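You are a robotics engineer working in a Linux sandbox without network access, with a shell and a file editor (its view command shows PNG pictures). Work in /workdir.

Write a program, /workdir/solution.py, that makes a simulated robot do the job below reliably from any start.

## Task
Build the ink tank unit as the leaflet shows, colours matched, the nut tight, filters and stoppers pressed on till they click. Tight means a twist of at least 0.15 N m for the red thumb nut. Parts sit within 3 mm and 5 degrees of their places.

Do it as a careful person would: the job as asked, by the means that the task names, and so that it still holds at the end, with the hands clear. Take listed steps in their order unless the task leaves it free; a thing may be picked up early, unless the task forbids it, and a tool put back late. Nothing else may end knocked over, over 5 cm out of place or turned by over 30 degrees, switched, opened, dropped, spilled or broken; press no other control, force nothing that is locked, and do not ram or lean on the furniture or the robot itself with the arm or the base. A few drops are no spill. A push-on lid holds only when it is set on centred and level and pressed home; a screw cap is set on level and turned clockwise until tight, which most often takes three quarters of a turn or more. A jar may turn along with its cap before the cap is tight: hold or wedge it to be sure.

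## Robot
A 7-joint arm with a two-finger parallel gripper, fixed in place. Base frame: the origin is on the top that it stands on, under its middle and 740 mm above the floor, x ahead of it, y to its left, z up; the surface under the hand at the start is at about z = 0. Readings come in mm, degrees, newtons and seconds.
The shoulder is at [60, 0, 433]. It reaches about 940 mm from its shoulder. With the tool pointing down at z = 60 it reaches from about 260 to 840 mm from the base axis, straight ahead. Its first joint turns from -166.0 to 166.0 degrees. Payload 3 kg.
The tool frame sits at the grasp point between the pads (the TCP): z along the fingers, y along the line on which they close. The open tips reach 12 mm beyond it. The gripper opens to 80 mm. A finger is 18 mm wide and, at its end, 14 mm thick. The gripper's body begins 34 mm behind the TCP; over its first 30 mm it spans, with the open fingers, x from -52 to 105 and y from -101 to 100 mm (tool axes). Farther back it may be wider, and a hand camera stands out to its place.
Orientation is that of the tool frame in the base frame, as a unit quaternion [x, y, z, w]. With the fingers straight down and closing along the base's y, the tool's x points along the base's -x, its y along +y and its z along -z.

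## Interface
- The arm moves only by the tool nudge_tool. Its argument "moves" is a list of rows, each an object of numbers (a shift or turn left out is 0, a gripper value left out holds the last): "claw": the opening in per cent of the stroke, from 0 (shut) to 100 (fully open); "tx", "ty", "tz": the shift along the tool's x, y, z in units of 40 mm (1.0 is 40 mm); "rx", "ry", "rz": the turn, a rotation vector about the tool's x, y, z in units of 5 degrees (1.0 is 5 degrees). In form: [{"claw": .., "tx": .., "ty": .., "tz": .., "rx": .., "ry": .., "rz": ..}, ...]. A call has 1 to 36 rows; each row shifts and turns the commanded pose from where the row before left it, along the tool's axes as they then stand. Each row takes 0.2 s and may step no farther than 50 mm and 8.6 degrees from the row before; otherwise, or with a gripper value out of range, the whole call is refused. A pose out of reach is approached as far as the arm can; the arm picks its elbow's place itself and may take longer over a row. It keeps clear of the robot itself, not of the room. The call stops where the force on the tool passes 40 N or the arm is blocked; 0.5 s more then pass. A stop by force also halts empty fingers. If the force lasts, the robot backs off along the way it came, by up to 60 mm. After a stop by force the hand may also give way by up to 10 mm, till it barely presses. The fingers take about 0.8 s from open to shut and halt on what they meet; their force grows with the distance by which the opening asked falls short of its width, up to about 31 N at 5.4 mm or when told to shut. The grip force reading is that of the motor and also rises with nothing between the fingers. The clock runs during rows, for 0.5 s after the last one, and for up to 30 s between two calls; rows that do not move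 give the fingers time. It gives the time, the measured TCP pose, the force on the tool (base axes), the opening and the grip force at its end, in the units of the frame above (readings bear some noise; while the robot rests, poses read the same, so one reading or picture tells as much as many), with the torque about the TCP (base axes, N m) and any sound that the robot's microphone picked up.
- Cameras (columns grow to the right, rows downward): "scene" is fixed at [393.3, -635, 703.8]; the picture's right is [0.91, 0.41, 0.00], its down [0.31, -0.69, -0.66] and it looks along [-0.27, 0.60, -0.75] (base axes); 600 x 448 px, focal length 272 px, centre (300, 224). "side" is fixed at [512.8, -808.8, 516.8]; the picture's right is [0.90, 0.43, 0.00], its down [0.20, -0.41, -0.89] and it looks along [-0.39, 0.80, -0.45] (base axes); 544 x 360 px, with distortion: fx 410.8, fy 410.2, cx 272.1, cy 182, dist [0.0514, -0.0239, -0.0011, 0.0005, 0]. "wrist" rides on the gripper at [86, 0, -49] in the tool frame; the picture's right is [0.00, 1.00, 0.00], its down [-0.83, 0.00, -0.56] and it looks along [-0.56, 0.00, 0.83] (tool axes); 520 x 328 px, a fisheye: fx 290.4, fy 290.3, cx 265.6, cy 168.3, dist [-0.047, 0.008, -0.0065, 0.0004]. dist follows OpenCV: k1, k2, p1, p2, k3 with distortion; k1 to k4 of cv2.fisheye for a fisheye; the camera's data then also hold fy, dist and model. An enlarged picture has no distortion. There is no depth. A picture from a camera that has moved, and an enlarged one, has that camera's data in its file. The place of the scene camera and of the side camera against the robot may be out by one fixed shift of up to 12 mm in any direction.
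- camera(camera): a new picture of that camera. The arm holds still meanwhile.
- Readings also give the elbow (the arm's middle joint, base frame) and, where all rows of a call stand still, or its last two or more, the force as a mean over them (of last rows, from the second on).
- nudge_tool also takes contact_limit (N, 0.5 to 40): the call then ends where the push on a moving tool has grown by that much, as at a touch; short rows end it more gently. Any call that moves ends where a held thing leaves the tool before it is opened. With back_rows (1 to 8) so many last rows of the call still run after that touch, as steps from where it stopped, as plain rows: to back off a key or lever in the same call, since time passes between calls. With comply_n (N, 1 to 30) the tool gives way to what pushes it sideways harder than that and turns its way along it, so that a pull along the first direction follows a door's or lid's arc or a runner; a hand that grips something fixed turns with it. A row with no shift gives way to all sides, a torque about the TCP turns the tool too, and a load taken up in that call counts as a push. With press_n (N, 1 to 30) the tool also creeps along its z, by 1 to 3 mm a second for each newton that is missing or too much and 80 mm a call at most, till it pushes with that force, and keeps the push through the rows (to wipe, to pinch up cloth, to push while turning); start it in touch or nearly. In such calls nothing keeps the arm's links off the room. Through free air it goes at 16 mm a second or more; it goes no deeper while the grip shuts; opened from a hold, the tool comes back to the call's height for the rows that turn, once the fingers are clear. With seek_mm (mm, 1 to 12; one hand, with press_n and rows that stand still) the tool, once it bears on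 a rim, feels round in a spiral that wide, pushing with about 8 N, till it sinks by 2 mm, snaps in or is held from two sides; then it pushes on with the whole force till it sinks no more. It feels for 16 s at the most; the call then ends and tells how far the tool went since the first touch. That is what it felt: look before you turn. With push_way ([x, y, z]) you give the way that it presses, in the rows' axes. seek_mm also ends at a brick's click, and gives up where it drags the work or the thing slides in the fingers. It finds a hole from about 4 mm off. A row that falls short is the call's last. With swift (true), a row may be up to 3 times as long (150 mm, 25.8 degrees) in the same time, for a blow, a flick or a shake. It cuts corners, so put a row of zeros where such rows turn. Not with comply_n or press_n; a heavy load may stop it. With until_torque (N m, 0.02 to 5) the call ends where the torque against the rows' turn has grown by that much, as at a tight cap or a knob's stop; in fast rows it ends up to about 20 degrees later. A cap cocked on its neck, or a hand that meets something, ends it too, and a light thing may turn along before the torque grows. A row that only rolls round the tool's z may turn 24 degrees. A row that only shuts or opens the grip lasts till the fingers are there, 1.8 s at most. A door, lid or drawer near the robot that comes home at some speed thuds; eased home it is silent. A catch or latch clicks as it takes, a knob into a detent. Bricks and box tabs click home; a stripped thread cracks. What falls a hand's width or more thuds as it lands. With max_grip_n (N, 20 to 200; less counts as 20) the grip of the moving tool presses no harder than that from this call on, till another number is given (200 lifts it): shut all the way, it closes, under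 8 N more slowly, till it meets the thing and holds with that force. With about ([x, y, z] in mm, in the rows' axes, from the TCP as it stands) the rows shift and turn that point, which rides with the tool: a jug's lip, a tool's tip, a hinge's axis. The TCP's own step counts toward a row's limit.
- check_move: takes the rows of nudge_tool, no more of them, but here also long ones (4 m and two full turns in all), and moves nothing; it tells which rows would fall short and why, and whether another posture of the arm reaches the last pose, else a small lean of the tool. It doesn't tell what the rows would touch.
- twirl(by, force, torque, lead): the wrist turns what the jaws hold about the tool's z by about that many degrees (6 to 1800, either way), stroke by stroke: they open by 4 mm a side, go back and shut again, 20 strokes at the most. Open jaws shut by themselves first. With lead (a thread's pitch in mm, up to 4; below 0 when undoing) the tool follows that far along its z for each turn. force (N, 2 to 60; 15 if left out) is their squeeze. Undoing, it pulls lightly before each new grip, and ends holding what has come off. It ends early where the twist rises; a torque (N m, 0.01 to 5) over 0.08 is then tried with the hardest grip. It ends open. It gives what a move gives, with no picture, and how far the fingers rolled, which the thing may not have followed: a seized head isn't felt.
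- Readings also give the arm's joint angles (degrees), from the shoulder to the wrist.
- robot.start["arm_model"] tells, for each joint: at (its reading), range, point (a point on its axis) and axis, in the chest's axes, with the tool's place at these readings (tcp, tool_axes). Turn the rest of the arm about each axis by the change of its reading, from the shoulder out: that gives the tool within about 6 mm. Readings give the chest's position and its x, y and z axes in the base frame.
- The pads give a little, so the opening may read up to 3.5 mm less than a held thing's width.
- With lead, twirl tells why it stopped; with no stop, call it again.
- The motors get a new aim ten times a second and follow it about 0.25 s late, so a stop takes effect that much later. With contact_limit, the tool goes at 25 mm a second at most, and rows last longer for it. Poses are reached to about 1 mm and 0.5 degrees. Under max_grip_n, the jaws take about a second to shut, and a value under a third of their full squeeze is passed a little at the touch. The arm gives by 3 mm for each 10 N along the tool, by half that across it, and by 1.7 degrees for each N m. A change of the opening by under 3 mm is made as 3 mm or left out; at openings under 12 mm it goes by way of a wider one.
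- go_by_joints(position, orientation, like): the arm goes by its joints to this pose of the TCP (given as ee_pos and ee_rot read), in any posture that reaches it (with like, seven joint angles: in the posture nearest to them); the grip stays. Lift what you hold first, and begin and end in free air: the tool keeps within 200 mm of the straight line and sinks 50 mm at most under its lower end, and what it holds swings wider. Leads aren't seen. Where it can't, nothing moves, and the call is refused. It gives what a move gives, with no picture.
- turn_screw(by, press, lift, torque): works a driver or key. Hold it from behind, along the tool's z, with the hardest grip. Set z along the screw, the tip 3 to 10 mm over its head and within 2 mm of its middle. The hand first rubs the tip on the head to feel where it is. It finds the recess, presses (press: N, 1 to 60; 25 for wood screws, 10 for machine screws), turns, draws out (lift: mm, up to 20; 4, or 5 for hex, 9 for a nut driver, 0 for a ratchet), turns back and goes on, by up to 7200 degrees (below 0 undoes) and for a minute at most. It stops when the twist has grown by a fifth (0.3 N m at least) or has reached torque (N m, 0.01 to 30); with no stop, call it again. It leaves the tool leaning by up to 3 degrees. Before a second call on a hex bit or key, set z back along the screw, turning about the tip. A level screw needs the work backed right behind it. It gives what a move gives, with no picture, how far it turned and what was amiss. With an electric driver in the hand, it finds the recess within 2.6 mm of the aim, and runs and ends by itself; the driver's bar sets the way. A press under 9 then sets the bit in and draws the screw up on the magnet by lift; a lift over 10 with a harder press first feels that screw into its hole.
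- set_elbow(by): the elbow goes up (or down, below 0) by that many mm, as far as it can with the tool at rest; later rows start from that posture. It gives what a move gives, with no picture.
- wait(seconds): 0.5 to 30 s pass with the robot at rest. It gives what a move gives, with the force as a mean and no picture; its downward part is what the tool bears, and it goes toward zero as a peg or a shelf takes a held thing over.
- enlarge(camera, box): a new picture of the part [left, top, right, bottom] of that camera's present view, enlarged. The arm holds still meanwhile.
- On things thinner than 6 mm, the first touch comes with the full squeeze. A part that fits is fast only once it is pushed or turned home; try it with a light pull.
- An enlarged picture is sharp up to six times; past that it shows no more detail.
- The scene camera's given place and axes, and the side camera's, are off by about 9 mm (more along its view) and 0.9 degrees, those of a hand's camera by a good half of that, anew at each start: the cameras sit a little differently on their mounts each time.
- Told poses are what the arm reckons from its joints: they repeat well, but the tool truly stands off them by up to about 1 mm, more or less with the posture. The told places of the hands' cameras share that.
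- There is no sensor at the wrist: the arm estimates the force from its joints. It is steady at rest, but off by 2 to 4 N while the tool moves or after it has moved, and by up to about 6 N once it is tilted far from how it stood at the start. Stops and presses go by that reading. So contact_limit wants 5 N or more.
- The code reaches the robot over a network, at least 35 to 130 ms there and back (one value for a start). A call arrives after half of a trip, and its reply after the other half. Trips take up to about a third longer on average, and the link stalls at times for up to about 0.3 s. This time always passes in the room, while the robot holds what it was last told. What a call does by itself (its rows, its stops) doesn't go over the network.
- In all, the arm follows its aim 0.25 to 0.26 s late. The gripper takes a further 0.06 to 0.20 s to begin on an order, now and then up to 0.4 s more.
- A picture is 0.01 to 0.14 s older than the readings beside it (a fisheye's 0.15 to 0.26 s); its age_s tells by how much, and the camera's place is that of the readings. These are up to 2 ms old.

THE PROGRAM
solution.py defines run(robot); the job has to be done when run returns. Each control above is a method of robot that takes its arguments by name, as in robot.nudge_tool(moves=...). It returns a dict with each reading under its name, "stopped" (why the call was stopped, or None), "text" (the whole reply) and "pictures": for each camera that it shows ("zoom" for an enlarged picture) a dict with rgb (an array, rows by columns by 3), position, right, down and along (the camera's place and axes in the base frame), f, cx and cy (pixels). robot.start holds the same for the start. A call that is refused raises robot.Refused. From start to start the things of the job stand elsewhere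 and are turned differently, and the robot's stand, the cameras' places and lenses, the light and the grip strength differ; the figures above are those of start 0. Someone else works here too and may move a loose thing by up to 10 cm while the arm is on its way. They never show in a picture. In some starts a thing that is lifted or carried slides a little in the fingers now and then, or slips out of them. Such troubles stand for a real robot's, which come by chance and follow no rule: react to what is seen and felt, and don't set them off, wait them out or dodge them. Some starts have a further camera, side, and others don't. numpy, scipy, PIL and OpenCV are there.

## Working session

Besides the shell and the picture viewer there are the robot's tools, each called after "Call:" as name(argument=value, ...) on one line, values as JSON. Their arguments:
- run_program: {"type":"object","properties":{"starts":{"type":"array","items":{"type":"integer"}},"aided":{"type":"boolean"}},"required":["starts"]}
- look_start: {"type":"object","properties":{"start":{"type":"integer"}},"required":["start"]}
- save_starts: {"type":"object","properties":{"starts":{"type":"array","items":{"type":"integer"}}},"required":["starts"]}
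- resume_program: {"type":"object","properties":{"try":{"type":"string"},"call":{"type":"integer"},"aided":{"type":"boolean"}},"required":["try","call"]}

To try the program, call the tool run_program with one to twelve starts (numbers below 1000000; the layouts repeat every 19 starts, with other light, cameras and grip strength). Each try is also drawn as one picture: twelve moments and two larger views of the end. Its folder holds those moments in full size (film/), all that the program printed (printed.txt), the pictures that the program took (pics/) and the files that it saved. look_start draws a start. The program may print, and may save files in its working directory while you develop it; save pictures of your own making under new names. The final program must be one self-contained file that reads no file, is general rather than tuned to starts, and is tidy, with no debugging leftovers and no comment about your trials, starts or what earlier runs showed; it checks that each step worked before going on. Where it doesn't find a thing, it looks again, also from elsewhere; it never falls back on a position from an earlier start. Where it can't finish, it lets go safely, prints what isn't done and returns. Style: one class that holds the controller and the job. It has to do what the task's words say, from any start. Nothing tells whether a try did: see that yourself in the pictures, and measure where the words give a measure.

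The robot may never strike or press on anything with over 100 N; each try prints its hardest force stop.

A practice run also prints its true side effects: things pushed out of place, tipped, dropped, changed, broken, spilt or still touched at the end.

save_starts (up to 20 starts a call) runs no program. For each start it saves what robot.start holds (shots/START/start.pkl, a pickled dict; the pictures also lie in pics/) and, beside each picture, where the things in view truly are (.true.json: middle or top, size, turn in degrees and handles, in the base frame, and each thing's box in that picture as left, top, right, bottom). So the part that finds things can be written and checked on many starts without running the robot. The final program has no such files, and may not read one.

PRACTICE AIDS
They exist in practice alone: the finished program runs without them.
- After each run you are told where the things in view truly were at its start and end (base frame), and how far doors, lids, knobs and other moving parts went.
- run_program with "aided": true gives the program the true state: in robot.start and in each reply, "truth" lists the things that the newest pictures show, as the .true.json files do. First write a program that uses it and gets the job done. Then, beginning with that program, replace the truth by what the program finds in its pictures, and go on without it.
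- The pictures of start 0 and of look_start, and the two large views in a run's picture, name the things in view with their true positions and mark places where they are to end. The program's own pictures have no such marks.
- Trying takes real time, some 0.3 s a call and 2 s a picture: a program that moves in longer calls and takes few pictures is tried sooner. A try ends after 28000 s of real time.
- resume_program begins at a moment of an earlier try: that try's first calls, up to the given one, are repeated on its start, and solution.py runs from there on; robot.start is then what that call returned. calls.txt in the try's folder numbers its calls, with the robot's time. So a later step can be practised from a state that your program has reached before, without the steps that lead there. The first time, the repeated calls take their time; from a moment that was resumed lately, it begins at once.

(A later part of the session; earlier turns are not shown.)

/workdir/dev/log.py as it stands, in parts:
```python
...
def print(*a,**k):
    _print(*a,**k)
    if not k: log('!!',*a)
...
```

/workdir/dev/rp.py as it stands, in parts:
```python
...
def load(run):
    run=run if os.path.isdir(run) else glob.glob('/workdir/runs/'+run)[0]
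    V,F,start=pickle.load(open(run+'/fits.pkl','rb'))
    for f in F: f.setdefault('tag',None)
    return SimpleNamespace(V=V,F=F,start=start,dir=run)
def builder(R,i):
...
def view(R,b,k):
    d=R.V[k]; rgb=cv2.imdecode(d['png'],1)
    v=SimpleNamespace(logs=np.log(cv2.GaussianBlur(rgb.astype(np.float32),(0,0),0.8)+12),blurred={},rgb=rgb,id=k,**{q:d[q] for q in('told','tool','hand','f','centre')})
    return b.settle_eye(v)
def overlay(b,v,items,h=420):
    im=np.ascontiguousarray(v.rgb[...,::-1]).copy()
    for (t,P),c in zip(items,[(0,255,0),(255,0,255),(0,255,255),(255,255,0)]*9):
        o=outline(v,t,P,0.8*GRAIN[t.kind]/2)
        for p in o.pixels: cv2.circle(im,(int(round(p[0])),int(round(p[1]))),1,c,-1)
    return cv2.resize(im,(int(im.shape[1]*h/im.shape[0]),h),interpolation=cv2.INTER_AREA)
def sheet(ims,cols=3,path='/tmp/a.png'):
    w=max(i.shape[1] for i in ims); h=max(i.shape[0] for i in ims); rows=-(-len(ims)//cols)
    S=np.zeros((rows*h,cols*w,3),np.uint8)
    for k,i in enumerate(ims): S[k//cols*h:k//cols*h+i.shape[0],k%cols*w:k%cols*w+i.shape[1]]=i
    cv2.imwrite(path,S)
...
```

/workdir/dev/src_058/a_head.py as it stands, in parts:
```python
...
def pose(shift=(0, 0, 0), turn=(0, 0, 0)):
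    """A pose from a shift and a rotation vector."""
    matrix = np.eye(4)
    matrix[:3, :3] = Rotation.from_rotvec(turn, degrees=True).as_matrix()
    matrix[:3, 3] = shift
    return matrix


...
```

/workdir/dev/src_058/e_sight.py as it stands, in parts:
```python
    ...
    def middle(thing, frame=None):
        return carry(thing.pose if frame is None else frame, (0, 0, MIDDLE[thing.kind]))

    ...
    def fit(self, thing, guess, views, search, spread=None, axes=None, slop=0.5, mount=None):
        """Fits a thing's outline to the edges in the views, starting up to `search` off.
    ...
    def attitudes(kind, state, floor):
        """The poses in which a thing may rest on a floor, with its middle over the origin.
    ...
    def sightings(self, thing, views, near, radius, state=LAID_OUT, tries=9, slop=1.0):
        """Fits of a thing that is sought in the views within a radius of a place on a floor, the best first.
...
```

```bash
cd /workdir; for s in 134 139; do echo "## $s"; grep -n "check_grip" runs/058_start$s/log.txt | awk -F: '{print $1}' | tr '\n' ' '; echo; done; sed -n '/fit228 /,/fit262 /p' runs/058_start134/log.txt | cut -c1-220; sed -n '/fit364 /,/fit392 /p' runs/058_start139/log.txt | cut -c1-220
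```

```text
## 134
56 87 117 146 175 176 177 178 179 180 181 182 183 184 213 251 271 305 325 359 360 361 362 363 364 365 366 367 368 369 370 371 372 438 472 506 
## 139
52 53 54 55 56 57 58 59 60 61 93 124 153 154 155 156 157 158 159 160 161 162 191 220 271 272 273 274 275 276 277 278 279 280 281 282 283 284 304 305 306 307 308 309 310 311 312 313 314 315 316 317 336 401 421 559 595 596 597 598 599 600 601 602 603 604 605 606 607 608 633 653 673 
  fit364 examine fittings tray share 0.00 ev -0.0 moved [0. 0. 0.] [-0.  0.  0.] 
  fit365 examine tank tray share 0.00 ev -0.0 moved [0. 0. 0.] [ 0. -0. -0.] 
  take366 cost 7.0 w 16 tool z [-0.2, 0.67, -0.72] at [ 344.3 -162.4   21.8] part in hand [10.1  0.  20.2] 0.3s
  fit367 close_on cyan stopper share 0.79 ev 2.9 moved [-0.1  0.5 -0. ] [-0. -0.  0.] 
   #859 nudge_tool {'contact_limit': 7.0} [ 343.3 -162.    21.8] F [-2.5  0.3  1.3] gap 24.2   
  lower left 0.0
   #860 nudge_tool {} [ 343.4 -162.    21.9] F [-2.5  0.3  1.6] gap 14.2   
  fit368 check_grip cyan stopper share 0.72 ev 2.5 moved [-3.8 -0.1  1. ] [-0.1  1.5  0. ] 
  fit369 check_grip cyan stopper share 0.72 ev 2.5 moved [-3.8 -0.1  1. ] [-0.1  1.5  0. ] 
  fit370 check_grip cyan stopper share 0.68 ev 2.2 moved [-2.  -0.1  0.6] [-0.   6.3  0. ] 
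  fit371 check_grip cyan stopper share 0.68 ev 2.2 moved [-2.  -0.1  0.6] [-0.   6.3  0. ] 
  fit372 check_grip cyan stopper share 0.70 ev 2.4 moved [-3.7 -0.   1.4] [ 0.2 15.7  0. ] 
  fit373 check_grip cyan stopper share 0.66 ev 2.0 moved [-0.5 -0.1 -0.4] [-0.3 -3.   0. ] 
  fit374 check_grip cyan stopper share 0.78 ev 3.0 moved [-6.2 -0.   2.1] [ 0.5 26.7  0. ] 
  fit375 check_grip cyan stopper share 0.74 ev 2.6 moved [ 1.3 -0.2 -1.5] [-0.2  1.1  0.1] 
  fit376 check_grip cyan stopper share 0.71 ev 2.5 moved [-8.2  0.1  2.4] [ 1.  35.4  0.2] 
  fit377 check_grip cyan stopper share 0.74 ev 2.6 moved [ 2.2 -0.3 -4.1] [ -0.6 -15.9   0.1] 
  fit378 check_grip cyan stopper share 0.70 ev 2.4 moved [-2.1  1.1  0.6] [-0.5  6.3  0. ] 
  fit379 check_grip cyan stopper share 0.70 ev 2.4 moved [-2.   1.8  0.4] [11.2  6.  -1.4] 
  fit380 check_grip cyan stopper share 0.67 ev 2.1 moved [-2.  -1.9  0.4] [-12.4   6.6   1.4] 
  fit381 check_grip cyan stopper share 0.69 ev 2.3 moved [-2.1 -1.1  0.6] [-0.7  6.4  0. ] 
  fit382 sight_unit holder share 0.29 ev -1.3 moved [0.9 0.4 0.2] [0.  0.  0.7] 
  fit383 sight_unit holder share 0.30 ev -1.3 moved [-0.   0.8 -0.1] [-0.  0.  1.] 
!! Trouble with the cyan stopper: the unit is no longer where it was.
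  RECOVER
== cyan stopper call 873 t 1619 cpu 250
  sight384 examine holder ['0.53/5.0', '0.53/4.9', '0.25/-5.2'] [267.4  49.6  15.8] axis [-0.  0.  1.]  18.1s
  fit385 examine holder share 0.51 ev 4.2 moved [-0.3  0.2  0. ] [-0. -0. -0.] 
  fit386 examine fittings tray share 0.84 ev 7.0 moved [0.5 0.1 0. ] [ 0.  -0.  -0.1] 
  fit387 examine tank tray share 0.90 ev 8.3 moved [-0.2 -0.3  0. ] [-0.  0.  0.] 
!! Trouble with the cyan stopper: the cyan stopper can't be set in as it is held.
  RECOVER
   #883 nudge_tool {'contact_limit': 7.0} [ 393.4 -233.1   31. ] F [ 1.2 -0.3  1.6] gap 13.9  stopped in row 18: the force on the tool changed by as much as was asked 
  lower left 3.4
  laid
== magenta stopper call 885 t 1656 cpu 270
  sight388 examine magenta stopper ['0.95/5.8', '0.83/4.5', '0.43/0.3'] [ 381.7 -315.8   16.9] axis [-0.  0.  1.]  0.6s
  fit389 examine magenta stopper share 0.95 ev 5.8 moved [-0.  -0.1 -0. ] [-0. -0. -0.] 
  fit390 examine fittings tray share 0.89 ev 4.9 moved [-0.2  0.6  0. ] [ 0.  -0.   0.1] 
  fit391 examine tank tray share 0.00 ev -0.0 moved [0. 0. 0.] [-0. -0.  0.] 
  take392 cost 3.5 w 16 tool z [0.0, 0.0, -1.0] at [ 381.7 -315.9   28.6] part in hand [ 0.  -0.  22.3] 1.2s
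  fit393 close_on magenta stopper share 0.91 ev 3.7 moved [ 0.2  0.  -0. ] [ 0. -0. -0.] 
   #897 nudge_tool {'contact_limit': 7.0} [ 382.  -315.7   27.8] F [ 0.1  0.8 -0.2] gap 23.9   
  lower left 0.0
   #898 nudge_tool {} [ 381.8 -315.7   27.8] F [ 0.1  1.1 -0.4] gap 14.2   
  fit394 check_grip magenta stopper share 0.85 ev 3.2 moved [ 0.4 -0.  -1. ] [0.3 0.1 0. ] 
  fit395 sight_unit holder share 0.65 ev 7.5 moved [-0.4  1.1 -0.8] [-0.  -0.1  0.2] 
  fit396 sight_unit holder share 0.65 ev 7.4 moved [-0.4  1.1 -0.8] [-0.  -0.1  0.2] 
  fit397 sight_unit magenta tank share 0.71 ev 3.3 moved [ 0.2  0.8 -0. ] [-0.   0.  -0.8] 
   #912 nudge_tool {'contact_limit': 7.0} [250.4  82.9 113.1] F [-0.6  1.3  0. ] gap 14.9  stopped in row 11: the force on the tool changed by as much as was asked 
  lower left 0.3
   #913 nudge_tool {'contact_limit': 7.0} [250.5  82.7 109.8] F [-0.6  1.3  0.1] gap 14.9  stopped in row 7: the force on the tool changed by as much as was asked 
  lower left 2.5
   #914 nudge_tool {'press_n': 28.0, 'seek_mm': 3} [250.2  82.8 108.3] F [-2.5  0.7  1.2] gap 14.9  the tool went since the first touch: [-0.2, 0.1, -0.8] | heard: snap | stopped in row 8: it sank and bears again, or is 
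  set_on done
== yellow stopper call 916 t 1698 cpu 274
  sight398 examine yellow stopper ['0.93/5.3', '0.86/4.6', '0.48/0.8'] [ 301.9 -273.9   17. ] axis [ 0. -0.  1.]  0.5s
  fit399 examine yellow stopper share 0.93 ev 5.3 moved [ 0.  0. -0.] [-0.  0. -0.] 
  fit400 examine fittings tray share 0.67 ev 1.2 moved [2.7 1.1 0. ] [-0. -0. -0.] 
  fit401 examine tank tray share 0.00 ev -0.0 moved [0. 0. 0.] [-0. -0.  0.] 
  take402 cost 3.9 w 16 tool z [0.0, -0.0, -1.0] at [ 301.9 -273.9   28.6] part in hand [ 0.  -0.  22.3] 1.5s
  fit403 close_on yellow stopper share 0.86 ev 3.3 moved [-0.5 -0.1 -0. ] [ 0. -0. -0.] 
   #931 nudge_tool {'contact_limit': 7.0} [ 301.3 -274.2   28.7] F [ 0.1 -0.6  0.7] gap 23.9   
  lower left 0.0
   #932 nudge_tool {} [ 301.3 -274.2   28.7] F [ 0.1 -0.7  0.8] gap 14.2   
  fit404 check_grip yellow stopper share 0.88 ev 3.5 moved [-0.8 -1.1 -0.7] [-0.2  0.   0. ] 
  fit405 sight_unit holder share 0.46 ev 1.4 moved [ 0.2 -0.8 -0.3] [ 0.  -0.   0.1] 
  fit406 sight_unit holder share 0.45 ev 1.2 moved [ 0.4 -0.8 -0.3] [ 0.  -0.1  0.1] 
  fit407 sight_unit yellow tank share 0.75 ev 2.9 moved [-0.  0. -0.] [-0.   0.1  0. ] 
   #946 nudge_tool {'contact_limit': 7.0} [251.5  18.7 113.9] F [0.2 0.2 0.2] gap 14.9   
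  lower left 0.0
   #947 nudge_tool {'contact_limit': 7.0} [251.7  18.6 110.3] F [-0.3 -0.8  0.2] gap 14.9  stopped in row 7: the force on the tool changed by as much as was asked 
  lower left 2.0
   #948 nudge_tool {'press_n': 28.0, 'seek_mm': 3} [250.8  18.9 108.9] F [-0.7 -0.1  1.3] gap 14.9  the tool went since the first touch: [-0.8, 0.3, -1.3] | heard: snap | stopped in row 10: it sank and bears again, or is
  set_on done
== cyan stopper call 950 t 1753 cpu 278
  sight408 examine cyan stopper ['0.93/5.3', '0.87/4.6', '0.51/1.1'] [ 390.7 -232.3   17.3] axis [ 0. -0.  1.]  0.5s
  fit409 examine cyan stopper share 0.92 ev 5.3 moved [0. 0. 0.] [0. 0. 0.] 
  fit410 examine fittings tray share 0.01 ev -1.9 moved [-1.6  0.  -0. ] [ 0.  0. -0.] 
  fit411 examine tank tray share 0.00 ev -0.0 moved [0. 0. 0.] [-0. -0.  0.] 
  take412 cost 4.4 w 16 tool z [-0.43, 0.2, -0.88] at [ 392.1 -233.    28.2] part in hand [-8.9  0.  20.1] 1.3s
  fit413 close_on cyan stopper share 0.89 ev 3.4 moved [-0.2  0.2 -0. ] [-0. -0. -0.] 
   #965 nudge_tool {'contact_limit': 7.0} [ 390.9 -232.2   28.5] F [ 0.   0.7 -0.9] gap 23.9   
  lower left 0.0
   #966 nudge_tool {} [ 390.9 -232.2   28.4] F [ 0.   0.7 -0.9] gap 14.0   
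  fit414 check_grip cyan stopper share 0.82 ev 2.8 moved [-0.   0.3 -0.6] [ 0.1 -0.2  0. ] 
  fit415 sight_unit holder share 0.69 ev 6.8 moved [-1.3  0.6 -0.3] [-0.   0.   0.1] 
  fit416 sight_unit holder share 0.69 ev 6.8 moved [-1.3  0.6 -0.3] [-0.   0.   0.1] 
  fit417 sight_unit cyan tank share 0.73 ev 3.3 moved [-0.1  0.1 -0. ] [-0.   0.   0.1] 
   #978 nudge_tool {'contact_limit': 7.0} [250.9 128.6 114.2] F [ 0.9 -0.2  0.1] gap 14.6   
  lower left 0.0
   #979 nudge_tool {'contact_limit': 7.0} [251.1 128.9 109.7] F [ 0.3 -0.3  0.6] gap 14.6  stopped in row 7: the force on the tool changed by as much as was asked 
  lower left 1.5
   #980 nudge_tool {'press_n': 28.0, 'seek_mm': 3} [250.6 128.7 108.7] F [ 0.7 -1.   1.5] gap 14.6  the tool went since the first touch: [-0.3, 0.2, -1.2] | heard: snap | stopped in row 10: it sank and bears again, or is
  set_on done
  RECOVER
!! The ink tank unit is built.
end t 1806 cpu 282 calls 986
```

```bash
cd /workdir; python3 dev/rp.py 058_start139 368 374 382 384; sed -n '355,436p' runs/058_start134/log.txt | cut -c1-200
```

```text
  fit229 close_on cyan stopper share 0.85 ev 3.5 moved [-0.7 -0.3 -0. ] [-0.  -0.  -0.3] 
   #472 nudge_tool {'contact_limit': 7.0} [622.   47.   15.4] F [-1.3 -1.   1.3] gap 23.9   
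  lower left 0.0
   #473 nudge_tool {} [621.9  47.1  15.3] F [-1.7 -0.7  1. ] gap 14.1   
  fit230 check_grip cyan stopper share 0.58 ev 1.4 moved [-0.1 -1.5  0.1] [-0.2  0.3  0. ] 
  fit231 check_grip cyan stopper share 0.58 ev 1.4 moved [-0.1 -1.5  0.1] [-0.2  0.3  0. ] 
  fit232 check_grip cyan stopper share 0.81 ev 3.2 moved [-0.2 -3.1  0.3] [-8.9  0.4 -0. ] 
  fit233 check_grip cyan stopper share 0.81 ev 3.2 moved [-0.2 -3.1  0.3] [-8.9  0.4 -0. ] 
  fit234 check_grip cyan stopper share 0.85 ev 3.5 moved [-0.1 -2.8  0.9] [-9.3  0.3  0. ] 
  fit235 check_grip cyan stopper share 0.79 ev 3.0 moved [-0.2 -1.2 -0.6] [-1.2  0.4 -0.1] 
  fit236 check_grip cyan stopper share 0.86 ev 3.7 moved [-0.1 -4.9  1.4] [-20.7   0.3   0.1] 
  fit237 check_grip cyan stopper share 0.73 ev 2.5 moved [-0.2  0.6 -2. ] [ 9.3  0.3 -0.1] 
  fit238 check_grip cyan stopper share 0.87 ev 3.7 moved [-0.1 -8.2  1.5] [-37.5   0.2   0.1] 
  fit239 check_grip cyan stopper share 0.74 ev 2.5 moved [-0.2  1.5 -4.5] [26.5  0.2 -0.2] 
  fit240 check_grip cyan stopper share 0.61 ev 2.0 moved [-1.3 -3.5  0.2] [-8.   1.8 -0.1] 
  fit241 check_grip cyan stopper share 0.73 ev 2.6 moved [-2.  -0.7 -0.1] [-1.  12.6 -0.2] 
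  fit242 check_grip cyan stopper share 0.75 ev 2.7 moved [ 1.5 -0.9 -0.1] [ -0.1 -11.3   0. ] 
  fit243 check_grip cyan stopper share 0.60 ev 2.0 moved [ 0.9 -4.1  0.1] [-5.3 -0.5  0.1] 
  fit244 sight_unit holder share 0.58 ev 2.4 moved [-0.3  1.5 -0.4] [-0.  -0.   1.2] 
  fit245 sight_unit holder share 0.58 ev 2.4 moved [-0.3  1.5 -0.4] [-0.  -0.   1.2] 
  fit246 sight_unit cyan tank share 0.74 ev 3.2 moved [-0. -0. -0.] [ 0.1 -0.2 -0.2] 
   #487 nudge_tool {'contact_limit': 7.0} [419.9 208.8 111.8] F [ 0.8 -0.3  1.4] gap 14.7   
  lower left 0.0
   #488 nudge_tool {'contact_limit': 7.0} [420.  208.6 109.1] F [0.9 0.  0.8] gap 14.7  stopped in row 7: the force on the tool changed by as much as was asked 
  lower left 2.8
   #489 nudge_tool {'press_n': 28.0, 'seek_mm': 3} [418.7 207.4 108.1] F [ 1.7 -0.2  1.5] gap 14.7  the tool went since the first touch: [-1.2, -1.3, -0.8] | stopped in row 10: it sank and bears again
  set_on done
   #492 nudge_tool {} [418.3 207.  143. ] F [ 1.3 -0.3 -1.4] gap 0.0   
  fit247 sight_unit holder share 0.61 ev 5.6 moved [-0.4 -0.8 -1. ] [ 0.1 -0.1 -0.9] 
  fit248 sight_unit holder share 0.61 ev 5.6 moved [-0.4 -0.8 -1. ] [ 0.1 -0.  -0.9] 
  fit249 sight_unit cyan tank share 0.78 ev 3.8 moved [-0.2  0.3  0. ] [-0.2  0.  -0.1] 
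  fit250 height_on_seat cyan stopper share 0.85 ev 3.7 moved [ 0.2 -0.1  1.5] [0.5 0.3 0. ] 
  fit251 height_on_seat cyan stopper share 0.85 ev 3.7 moved [ 0.2 -0.1  1.5] [0.5 0.4 0. ] 
  fit252 height_on_seat cyan stopper share 0.84 ev 3.7 moved [ 0.1 -0.2 -1.5] [0.8 0.4 0. ] 
  fit253 height_on_seat cyan stopper share 0.84 ev 3.7 moved [ 0.1 -0.2 -1.5] [0.9 0.3 0. ] 
  fit254 height_on_seat cyan stopper share 0.30 ev -0.9 moved [ 0.1 -0.2 -2.4] [-0.3  0.8  0. ] 
  fit255 height_on_seat cyan stopper share 0.85 ev 3.8 moved [ 0.1 -0.2 -4.4] [0.7 0.4 0. ] 
  fit256 height_on_seat cyan stopper share 0.45 ev 0.4 moved [0.2 0.1 2.6] [ 1.7 -1.5  0. ] 
  fit257 height_on_seat cyan stopper share 0.45 ev 0.4 moved [0.2 0.1 2.7] [ 2.  -1.6  0. ] 
  height 1.6095018891767197
   #501 nudge_tool {'contact_limit': 7.0} [418.5 201.1 120. ] F [-0.1  0.9  0.8] gap 0.0  stopped in row 12: the force on the tool changed by as much as was asked 
  lower left 6.3
   #502 nudge_tool {'press_n': 30.0} [418.9 201.3 119.8] F [-7.5 -2.4 30.1] gap 0.0   
   #505 nudge_tool {} [419.4 201.3 155.2] F [-0.1 -0.5 -1. ] gap 0.0   
  fit258 sight_unit holder share 0.65 ev 6.6 moved [ 0.2  0.  -0.9] [ 0. -0.  0.] 
  fit259 sight_unit holder share 0.65 ev 6.5 moved [ 0.2  0.  -1. ] [ 0. -0.  0.] 
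  fit260 sight_unit cyan tank share 0.81 ev 4.1 moved [-0.  0. -0.] [-0.2  0.  -0.1] 
  fit261 height_on_seat cyan stopper share 0.83 ev 3.6 moved [ 0.1 -0.1  1.4] [ 0.4  0.6 -0. ] 
  fit262 height_on_seat cyan stopper share 0.83 ev 3.6 moved [ 0.1 -0.1  1.4] [ 0.4  0.6 -0. ] 
  fit263 height_on_seat cyan stopper share 0.83 ev 3.6 moved [ 0.1 -0.2 -1.6] [0.9 0.5 0. ] 
  fit264 height_on_seat cyan stopper share 0.84 ev 3.6 moved [ 0.1 -0.2 -1.5] [0.8 0.6 0. ] 
  fit265 height_on_seat cyan stopper share 0.30 ev -0.9 moved [ 0.1 -0.1 -2.5] [-0.   0.6 -0. ] 
  fit266 height_on_seat cyan stopper share 0.86 ev 3.9 moved [ 0.1 -0.2 -4.5] [0.6 0.6 0. ] 
  fit267 height_on_seat cyan stopper share 0.41 ev 0.1 moved [0.2 0.1 2.5] [ 1.9 -0.8  0. ] 
  fit268 height_on_seat cyan stopper share 0.41 ev 0.1 moved [0.2 0.  2.7] [ 2.1 -1.3  0. ] 
  height 1.5023108006884591
   #512 nudge_tool {'contact_limit': 7.0} [419.9 201.1 120. ] F [0.7 0.4 0.6] gap 0.0  stopped in row 13: the force on the tool changed by as much as was asked 
  lower left 6.3
   #513 nudge_tool {'press_n': 30.0} [420.  201.2 119.7] F [-5.7 -2.6 29.6] gap 0.0   
  fit269 sight_unit holder share 0.65 ev 6.5 moved [-0.2 -0.1 -0.7] [ 0. -0. -0.] 
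  fit270 sight_unit holder share 0.65 ev 6.5 moved [-0.2 -0.1 -0.7] [ 0. -0. -0.] 
  fit271 sight_unit cyan tank share 0.81 ev 4.2 moved [-0. -0.  0.] [-0.1  0.  -0. ] 
  fit272 height_on_seat cyan stopper share 0.85 ev 3.7 moved [ 0.1 -0.2  1.3] [ 0.6  0.5 -0. ] 
  fit273 height_on_seat cyan stopper share 0.85 ev 3.7 moved [ 0.1 -0.2  1.3] [ 0.6  0.5 -0. ] 
  fit274 height_on_seat cyan stopper share 0.85 ev 3.8 moved [ 0.1 -0.2 -1.6] [ 0.7  0.5 -0. ] 
  fit275 height_on_seat cyan stopper share 0.85 ev 3.7 moved [ 0.1 -0.2 -1.6] [ 0.7  0.5 -0. ] 
  fit276 height_on_seat cyan stopper share 0.29 ev -0.9 moved [ 0.1 -0.2 -2.1] [-0.3  0.8 -0. ] 
  fit277 height_on_seat cyan stopper share 0.86 ev 3.9 moved [ 0.1 -0.3 -4.5] [ 0.4  0.8 -0. ] 
  fit278 height_on_seat cyan stopper share 0.42 ev 0.2 moved [0.2 0.  2.5] [ 2.1 -0.7  0. ] 
  fit279 height_on_seat cyan stopper share 0.42 ev 0.2 moved [0.2 0.1 2.5] [ 2.8 -1.4  0. ] 
  height 1.4827444055337118
!! Trouble with the cyan stopper: the cyan stopper doesn't sit fast yet.
  RECOVER
== magenta stopper call 522 t 1034 cpu 165
  sight280 examine magenta stopper ['0.96/6.2', '0.66/2.9', '0.61/2.3'] [715.3  -7.5   7.5] axis [-0.7 -0.7 -0. ]  0.6s
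  fit281 examine magenta stopper share 0.94 ev 6.0 moved [-0.2  0.1 -0. ] [-0.  0. -0.] 
  fit282 examine fittings tray share 0.00 ev -0.0 moved [0. 0. 0.] [ 0. -0. -0.] 
  fit283 examine tank tray share 0.00 ev -0.0 moved [0. 0. 0.] [-0. -0. -0.] 
  take284 cost 10.3 w 16 tool z [0.51, 0.54, -0.67] at [707.9 -15.   15.7] part in hand [ 8.9  0.  20.9] 0.3s
  fit285 close_on magenta stopper share 0.84 ev 3.4 moved [ 0.7  0.4 -0. ] [-0.   0.  -0.1] 
   #535 nudge_tool {'contact_limit': 7.0} [709.  -13.9  15.3] F [-1.7  1.1  1.5] gap 23.9   
  lower left 0.0
```

View /tmp/a.png

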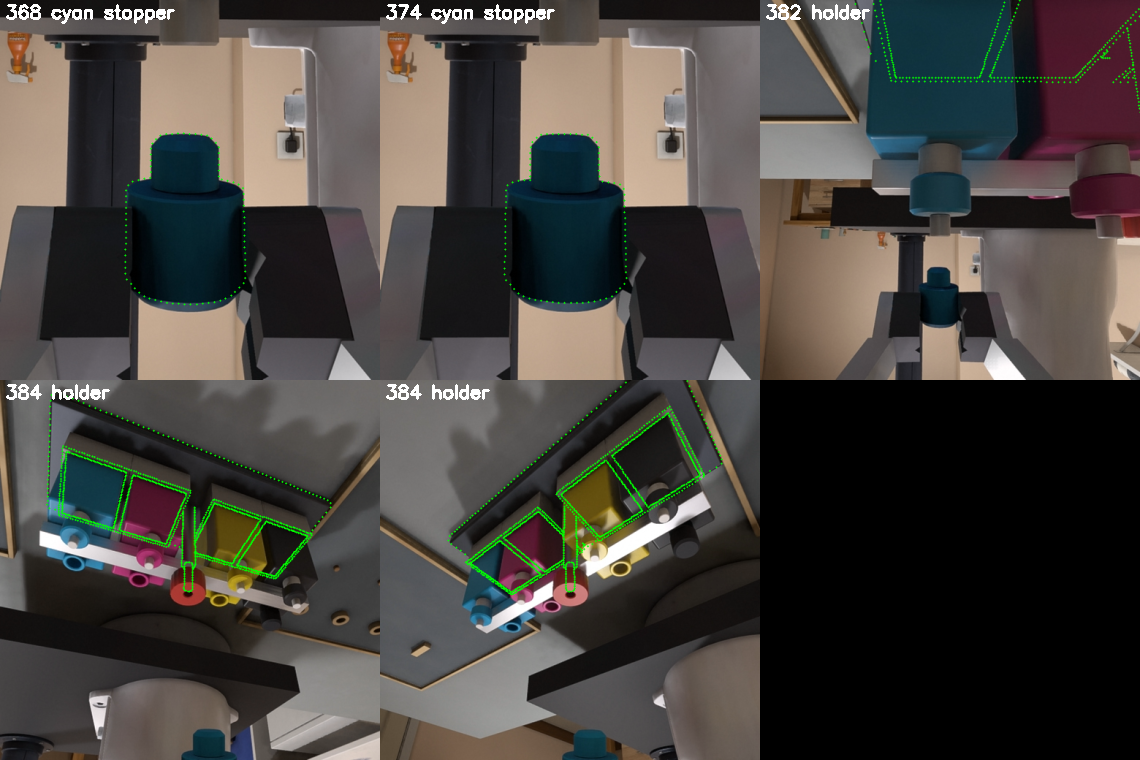

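```bash
cd /workdir; grep -H "examine holder \[" runs/0[3-6]*/log.txt | cut -c6-170 | tail -50; echo; grep -h "sight_unit holder" runs/058*/log.txt runs/04[6-9]*/log.txt | awk '{print $5}' | paste - - | awk '{m=($1>$2)?$1:$2; printf "%.2f\n", int(m*20)/20}' | sort | uniq -c
```

```text
033_start2/log.txt:  sight160 examine holder ['0.23/-4.7', '0.06/-7.5', '0.13/-7.6'] [238.4  68.6  15.1] axis [-0.  0.  1.] err [-0.6 -0.3 -0.4] 4.7s
034_start2/log.txt:  sight0 examine holder ['0.24/-5.1', '0.19/-6.2', '0.14/-7.8'] [222.6  39.4  15.6] axis [-0.  0.  1.] err [53.5 -2.5  0.1] 4.3s
034_start2/log.txt:  sight11 examine holder ['0.43/0.8', '0.36/-1.2', '0.21/-4.4'] [173.8 152.   15. ] axis [-0.  0.  1.] err [  4.8 110.   -0.5] 4.0s
034_start2/log.txt:  sight12 examine holder ['0.43/1.2', '0.28/-4.3', '0.24/-4.7'] [173.5 151.6  14.8] axis [-0.  0.  1.] err [  4.5 109.6  -0.7] 5.9s
034_start2/log.txt:  sight13 examine holder ['0.43/0.9', '0.37/-0.8', '0.27/-3.1'] [173.8 151.9  15.1] axis [-0.  0.  1.] err [  4.8 109.9  -0.4] 4.1s
034_start2/log.txt:  sight14 examine holder ['0.44/1.3', '0.33/-2.5', '0.13/-7.1'] [173.8 151.7  15. ] axis [-0.  0.  1.] err [  4.7 109.8  -0.5] 6.0s
034_start2/log.txt:  sight19 examine holder ['0.42/0.6', '0.31/-2.1', '0.16/-6.0'] [173.6 151.4  14.9] axis [-0.  0.  1.] err [  4.6 109.5  -0.6] 4.3s
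034_start2/log.txt:  sight20 examine holder ['0.43/1.0', '0.34/-2.2', '0.17/-7.2'] [173.8 151.5  15. ] axis [-0.  0.  1.] err [  4.8 109.5  -0.5] 6.8s
034_start2/log.txt:  sight27 examine holder ['0.41/0.2', '0.38/-0.5', '0.14/-5.6'] [174.8 151.7  15. ] axis [0. 0. 1.] err [  5.8 109.8  -0.5] 4.9s
034_start2/log.txt:  sight28 examine holder ['0.39/-0.5', '0.30/-3.5', '0.24/-4.9'] [175.3 151.6  14.9] axis [0. 0. 1.] err [  6.4 109.7  -0.6] 6.7s
034_start2/log.txt:  sight29 examine holder ['0.36/-1.2', '0.32/-2.0', '0.29/-3.2'] [171.3 106.2  14.8] axis [ 0. -0.  1.] err [ 2.3 64.2 -0.7] 4.4s
034_start2/log.txt:  sight30 examine holder ['0.45/1.5', '0.32/-2.7', '0.25/-4.6'] [173.7 151.5  14.8] axis [-0.  0.  1.] err [  4.6 109.5  -0.7] 6.4s
034_start2/log.txt:  sight35 examine holder ['0.43/0.8', '0.28/-2.9', '0.17/-5.7'] [173.7 151.3  14.7] axis [-0.  0.  1.] err [  4.7 109.3  -0.8] 4.6s
034_start2/log.txt:  sight36 examine holder ['0.41/0.4', '0.20/-5.9', '0.17/-7.1'] [175.  151.8  15.1] axis [-0. -0.  1.] err [  6.  109.8  -0.4] 6.5s
034_start2/log.txt:  sight43 examine holder ['0.43/0.8', '0.38/-0.7', '0.36/-1.2'] [174.  151.9  15.1] axis [-0.  0.  1.] err [  5.  109.9  -0.4] 4.3s
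034_start2/log.txt:  sight44 examine holder ['0.38/-0.8', '0.27/-4.0', '0.11/-7.8'] [175.3 151.6  14.9] axis [ 0. -0.  1.] err [  6.3 109.6  -0.6] 6.5s
035_start2/log.txt:  sight0 examine holder ['0.26/-4.3', '0.17/-6.8', '0.15/-7.7'] [222.3  39.1  15.2] axis [-0.  0.  1.] err [53.3 -2.9 -0.3] 4.6s
035_start2/log.txt:  sight2 examine holder ['0.76/10.3', '0.39/-0.3', '0.34/-1.8'] [168.1  41.5  15. ] axis [-0.  0.  1.] err [-0.9 -0.5 -0.5] 5.1s
035_start2/log.txt:  sight7 examine holder ['0.84/14.1', '0.49/2.9', '0.49/2.6'] [233.7  48.9  15.1] axis [ 0. -0.  1.] err [-0.3 -0.1 -0.4] 4.0s
035_start2/log.txt:  sight12 examine holder ['0.86/15.0', '0.48/2.4', '0.43/1.1'] [271.3  49.9  14.5] axis [ 0. -0.  1.] err [-0.6 -0.2 -1. ] 4.0s
039_start10/log.txt:  sight61 examine holder ['0.84/11.5', '0.37/-0.7', '0.37/-0.8'] [265.1 249.3  14.9] axis [0. 0. 1.] err [-0.9 -0.6 -0.6] 4.5s
046_start61/log.txt:  sight51 examine holder ['0.88/15.0', '0.47/2.1', '0.45/1.4'] [400.7 266.1  14.7] axis [-0. -0.  1.]  7.1s
046_start74/log.txt:  sight70 examine holder ['0.80/12.1', '0.28/-3.8', '0.26/-4.1'] [208.4  67.   14.5] axis [-0. -0.  1.]  6.6s
046_start74/log.txt:  sight75 examine holder ['0.79/12.5', '0.42/0.5', '0.33/-2.3'] [253.   47.6  14.3] axis [0. 0. 1.]  5.8s
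046_start74/log.txt:  sight80 examine holder ['0.81/13.2', '0.43/0.9', '0.36/-1.4'] [274.   52.   14.3] axis [0. 0. 1.]  5.8s
047_start88/log.txt:  sight327 examine holder ['0.69/11.3', '0.68/11.3', '0.26/-5.3'] [449.5 266.2  14. ] axis [0. 0. 1.]  22.0s
048_start81/log.txt:  sight59 examine holder ['0.82/11.9', '0.19/-6.1', '0.15/-7.3'] [453.4 232.   15.2] axis [ 0. -0.  1.]  6.5s
048_start94/log.txt:  sight61 examine holder ['0.86/14.1', '0.37/-1.0', '0.36/-1.2'] [399.8 266.2  14.5] axis [ 0. -0.  1.]  6.1s
049_start104/log.txt:  sight78 examine holder ['0.14/-8.4', '0.10/-8.6', '0.11/-8.8'] [472.8 229.6  15.6] axis [-0.  0.  1.]  7.1s
049_start104/log.txt:  sight80 examine holder ['0.89/15.0', '0.43/0.9', '0.41/0.3'] [458.2 174.5  14.8] axis [ 0. -0.  1.]  7.0s
049_start106/log.txt:  sight78 examine holder ['0.81/12.6', '0.43/0.8', '0.43/0.8'] [237.7 161.5  15. ] axis [ 0. -0.  1.]  6.2s
049_start106/log.txt:  sight83 examine holder ['0.83/13.5', '0.44/1.4', '0.44/1.3'] [276.  143.3  14.8] axis [ 0. -0.  1.]  5.0s
049_start115/log.txt:  sight193 examine holder [] 0.2s
049_start115/log.txt:  sight196 examine holder ['0.71/4.5'] [499.3 215.8  13.7] axis [0. 0. 1.]  0.8s
049_start115/log.txt:  sight212 examine holder ['0.72/3.4'] [499.6 215.8  15. ] axis [ 0. -0.  1.]  0.6s
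049_start115/log.txt:  sight219 examine holder ['0.68/2.9'] [500.4 214.2  15.1] axis [-0. -0.  1.]  0.4s
049_start115/log.txt:  sight220 examine holder ['0.70/4.8'] [500.  215.1  14.6] axis [ 0. -0.  1.]  0.8s
049_start115/log.txt:  sight227 examine holder ['0.68/2.8'] [500.3 213.5  15.1] axis [ 0. -0.  1.]  0.5s
049_start115/log.txt:  sight228 examine holder ['0.74/5.1'] [500.  215.3  14.7] axis [ 0. -0.  1.]  0.8s
049_start115/log.txt:  sight235 examine holder ['0.71/1.7'] [500.5 214.8  15.3] axis [ 0. -0.  1.]  0.4s
049_start115/log.txt:  sight236 examine holder ['0.75/4.6'] [500.  215.1  14.6] axis [ 0. -0.  1.]  0.8s
049_start115/log.txt:  sight243 examine holder [] 0.2s
049_start115/log.txt:  sight246 examine holder ['0.72/4.8'] [500.1 215.5  15.1] axis [ 0. -0.  1.]  0.7s
049_start115/log.txt:  sight253 examine holder ['0.68/3.2'] [499.6 215.8  15. ] axis [ 0. -0.  1.]  0.7s
049_start115/log.txt:  sight260 examine holder ['0.69/3.4'] [499.5 215.8  14.9] axis [ 0. -0.  1.]  0.7s
049_start115/log.txt:  sight267 examine holder ['0.70/3.8'] [499.6 215.9  14.9] axis [ 0. -0.  1.]  0.8s
049_start115/log.txt:  sight274 examine holder ['0.68/3.3'] [499.6 215.9  14.9] axis [ 0. -0.  1.]  0.8s
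049_start115/log.txt:  sight281 examine holder ['0.68/2.8'] [500.  213.8  15.1] axis [ 0. -0.  1.]  0.5s
049_start115/log.txt:  sight282 examine holder ['0.74/5.4'] [499.9 215.1  14.6] axis [ 0. -0.  1.]  0.7s
058_start139/log.txt:  sight384 examine holder ['0.53/5.0', '0.53/4.9', '0.25/-5.2'] [267.4  49.6  15.8] axis [-0.  0.  1.]  18.1s

     13 0.00
      2 0.05
      1 0.15
      1 0.30
      8 0.40
     50 0.45
    111 0.50
    171 0.55
    215 0.60
    177 0.65
    148 0.70
     90 0.75
     52 0.80
     80 0.85
     76 0.90
      4 0.95
```

```bash
cd /workdir; grep -n -A12 "sight351 " runs/058_start143/log.txt | cut -c1-200; grep -n -A14 "sight340 " runs/058_start133/log.txt | cut -c1-200; python3 - <<'E'
import sys; sys.path.insert(0,'/workdir/dev')
from rp import *
ims=[]
for run,i in(('058_start143',351),('058_start133',340)):
    R=load(run); f=R.F[i]; b=builder(R,i); t=b.things[f['name']]
    print(f['fn'],f.get('args'),f.get('kw'))
    for k in f['views'][:3]: ims.append(overlay(b,view(R,b,k),[(t,f['pose'])],380))
sheet(ims,2)
E
```

```text
519:  sight351 examine cyan stopper ['0.59/2.1', '0.54/1.5', '0.45/0.5'] [ 343.2 -110.8   13. ] axis [ 0.8  0.3 -0.5]  0.6s
520-  fit352 examine cyan stopper share 0.36 ev -0.4 moved [-0.3 -1.3 -0. ] [-0.5 -0.2 -1. ] 
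521-  fit353 examine fittings tray share 0.00 ev -0.0 moved [0. 0. 0.] [ 0.  0. -0.] 
522-  fit354 examine tank tray share 0.00 ev -0.0 moved [0. 0. 0.] [-0.  0.  0.] 
523-  take355 None 0.0s
524-  take356 cost 4.5 w 16 tool z [-0.45, -0.14, -0.88] at [ 346.  -111.1   21.8] part in hand [11.8  0.1  5.3] 3.8s
525-  fit357 close_on cyan stopper share 0.53 ev 0.9 moved [-1.3  0.6  0. ] [ -6.   -1.1 -11. ] 
526-!! Trouble with the cyan stopper: the cyan stopper has shifted.
527-  RECOVER
528-== magenta stopper call 741 t 1604 cpu 416
529-  sight358 examine magenta stopper ['0.93/5.8', '0.45/0.6', '0.41/0.2'] [230.1   1.3  13.1] axis [-0.6  0.8  0. ]  0.6s
530-  fit359 examine magenta stopper share 0.92 ev 5.7 moved [ 0.4 -0.  -0. ] [0.  0.  0.6] 
531-  fit360 examine fittings tray share 0.90 ev 7.4 moved [-0.1 -0.1 -0. ] [-0. -0.  0.] 
515:  sight340 examine magenta stopper ['0.57/1.8', '0.54/1.5', '0.47/0.8'] [ 344.5 -266.5   13.1] axis [ 0.7  0.5 -0.4]  0.6s
516-  fit341 examine magenta stopper share 0.39 ev -0.1 moved [ 0.2 -1.1 -0. ] [-0.4 -0.3 -1. ] 
517-  fit342 examine fittings tray share 0.00 ev -0.0 moved [0. 0. 0.] [-0. -0. -0.] 
518-  fit343 examine tank tray share 0.00 ev -0.0 moved [0. 0. 0.] [0. 0. 0.] 
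519-  take344 None 0.0s
520-  take345 cost 2.9 w 16 tool z [0.0, 0.0, -1.0] at [ 346.2 -266.6   19.6] part in hand [11.8  0.  -2.2] 3.3s
521-  fit346 close_on magenta stopper share 0.53 ev 0.9 moved [-2.2 -0.4 -0. ] [-3.3 -1.9 -8.3] 
522-!! Trouble with the magenta stopper: the magenta stopper has shifted.
523-  RECOVER
524-== yellow stopper call 732 t 1384 cpu 288
525-  sight347 examine yellow stopper ['0.94/6.1', '0.92/5.9', '0.58/2.0'] [ 101.2 -171.1    6.3] axis [-1.  0. -0.]  0.5s
526-  fit348 examine yellow stopper share 0.81 ev 4.5 moved [ 0.2 -1.1 -0. ] [-0.  -0.   0.5] 
527-  fit349 examine fittings tray share 0.79 ev 1.7 moved [-0.1  0.   0. ] [ 0.  0. -0.] 
528-  fit350 examine tank tray share 0.00 ev -0.0 moved [0. 0. 0.] [0. 0. 0.] 
529-  take351 None 0.1s
sightings (array([ 343.7, -111.8,    0. ]), 25, 1) {'slop': 0.6}
sightings (array([ 346.1, -270.2,    0. ]), 25, 1) {'slop': 0.6}
```

View /tmp/a.png

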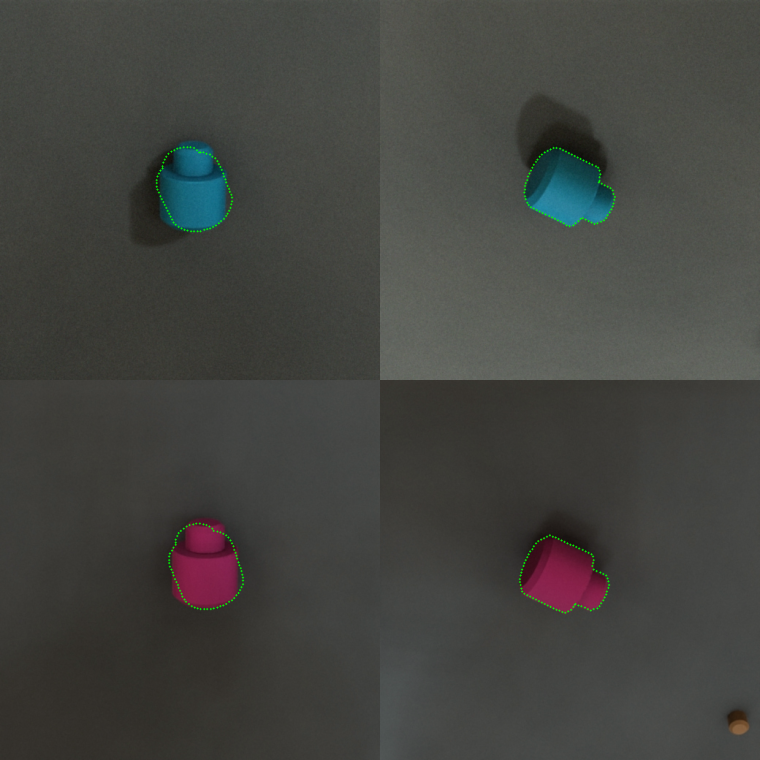

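```bash
cd /workdir; cat > /tmp/u1.py <<'E'
import sys; sys.path.insert(0,'/workdir/dev')
from rp import *
for run,i in(('058_start143',351),('058_start133',340)):
    R=load(run); f=R.F[i]; b=builder(R,i); t=b.things[f['name']]
    V=[view(R,b,k) for k in f['views']]
    for tries in (9,14,20):
        F=b.sightings(t,V,*f['args'],tries=tries,**f['kw'])
        print(tries,[('%.2f'%x.share,x.pose[:3,2].round(1).tolist(),b.middle(t,x.pose).round().tolist()) for x in F[:4]])
    spot=b.middle(t,f['pose'])
    F=sorted((b.fit(t,pose((*spot[:2],0))@a,V,5,slop=0.6) for a in b.attitudes(t.kind,0,3)),key=lambda x:-x.evidence)
    print([('%.2f'%x.share,x.pose[:3,2].round(1).tolist(),b.middle(t,x.pose).round().tolist()) for x in F[:6]])
E
python3 /tmp/u1.py; grep -h "sight.* examine .*\(stopper\|filter\|nut\)" runs/058*/log.txt runs/04[6-9]*/log.txt | sed -E "s/.*examine ([a-z]+ [a-z]+) \['([0-9.-]+)\/.*/\2/" | awk '{printf "%.2f\n", int($1*20)/20}' | sort | uniq -c
```

```text
9 [('0.59', [0.8, 0.3, -0.5], [343.0, -111.0, 13.0]), ('0.54', [0.8, -0.0, 0.6], [343.0, -111.0, 13.0]), ('0.46', [0.9, 0.0, -0.4], [343.0, -111.0, 13.0]), ('0.44', [0.3, -0.0, 1.0], [344.0, -111.0, 12.0])]
14 [('0.94', [1.0, -0.0, 0.0], [343.0, -111.0, 13.0]), ('0.59', [0.8, 0.3, -0.5], [343.0, -111.0, 13.0]), ('0.54', [0.8, -0.0, 0.6], [343.0, -111.0, 13.0]), ('0.48', [0.7, 0.3, -0.6], [343.0, -111.0, 13.0])]
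20 [('0.94', [1.0, -0.0, 0.0], [343.0, -111.0, 13.0]), ('0.59', [0.8, 0.3, -0.5], [343.0, -111.0, 13.0]), ('0.54', [0.8, -0.0, 0.6], [343.0, -111.0, 13.0]), ('0.48', [0.7, 0.3, -0.6], [343.0, -111.0, 13.0])]
[('0.95', [1.0, -0.0, 0.0], [343.0, -111.0, 13.0]), ('0.94', [1.0, -0.0, 0.0], [343.0, -111.0, 13.0]), ('0.94', [1.0, -0.0, 0.0], [343.0, -111.0, 13.0]), ('0.45', [0.3, 0.0, 1.0], [344.0, -111.0, 12.0]), ('0.41', [-0.2, 0.0, -1.0], [345.0, -111.0, 14.0]), ('0.36', [-1.0, -0.0, 0.1], [345.0, -110.0, 10.0])]
9 [('0.57', [0.7, 0.5, -0.4], [344.0, -267.0, 13.0]), ('0.54', [0.8, 0.3, 0.6], [344.0, -267.0, 14.0]), ('0.42', [0.2, 0.1, 1.0], [346.0, -266.0, 11.0]), ('0.42', [0.9, 0.3, -0.3], [344.0, -267.0, 13.0])]
14 [('0.95', [0.9, 0.3, 0.0], [345.0, -266.0, 13.0]), ('0.57', [0.7, 0.5, -0.4], [344.0, -267.0, 13.0]), ('0.54', [0.8, 0.3, 0.6], [344.0, -267.0, 14.0]), ('0.44', [0.8, 0.3, 0.5], [344.0, -267.0, 13.0])]
20 [('0.95', [0.9, 0.3, 0.0], [345.0, -266.0, 13.0]), ('0.57', [0.7, 0.5, -0.4], [344.0, -267.0, 13.0]), ('0.54', [0.8, 0.3, 0.6], [344.0, -267.0, 14.0]), ('0.44', [0.8, 0.3, 0.5], [344.0, -267.0, 13.0])]
[('0.95', [0.9, 0.3, 0.0], [345.0, -266.0, 13.0]), ('0.95', [0.9, 0.3, -0.0], [345.0, -266.0, 13.0]), ('0.95', [0.9, 0.3, 0.0], [345.0, -266.0, 13.0]), ('0.41', [0.2, 0.1, 1.0], [346.0, -266.0, 11.0]), ('0.38', [-0.2, -0.0, -1.0], [346.0, -266.0, 14.0]), ('0.36', [-0.9, -0.4, 0.1], [346.0, -265.0, 10.0])]
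     75 0.00
      4 0.05
      6 0.10
     23 0.15
     15 0.20
     27 0.25
     19 0.30
     11 0.35
      7 0.40
      2 0.45
      1 0.50
      8 0.55
      1 0.60
      3 0.65
     20 0.70
     56 0.75
    204 0.80
    258 0.85
    460 0.90
    265 0.95
```

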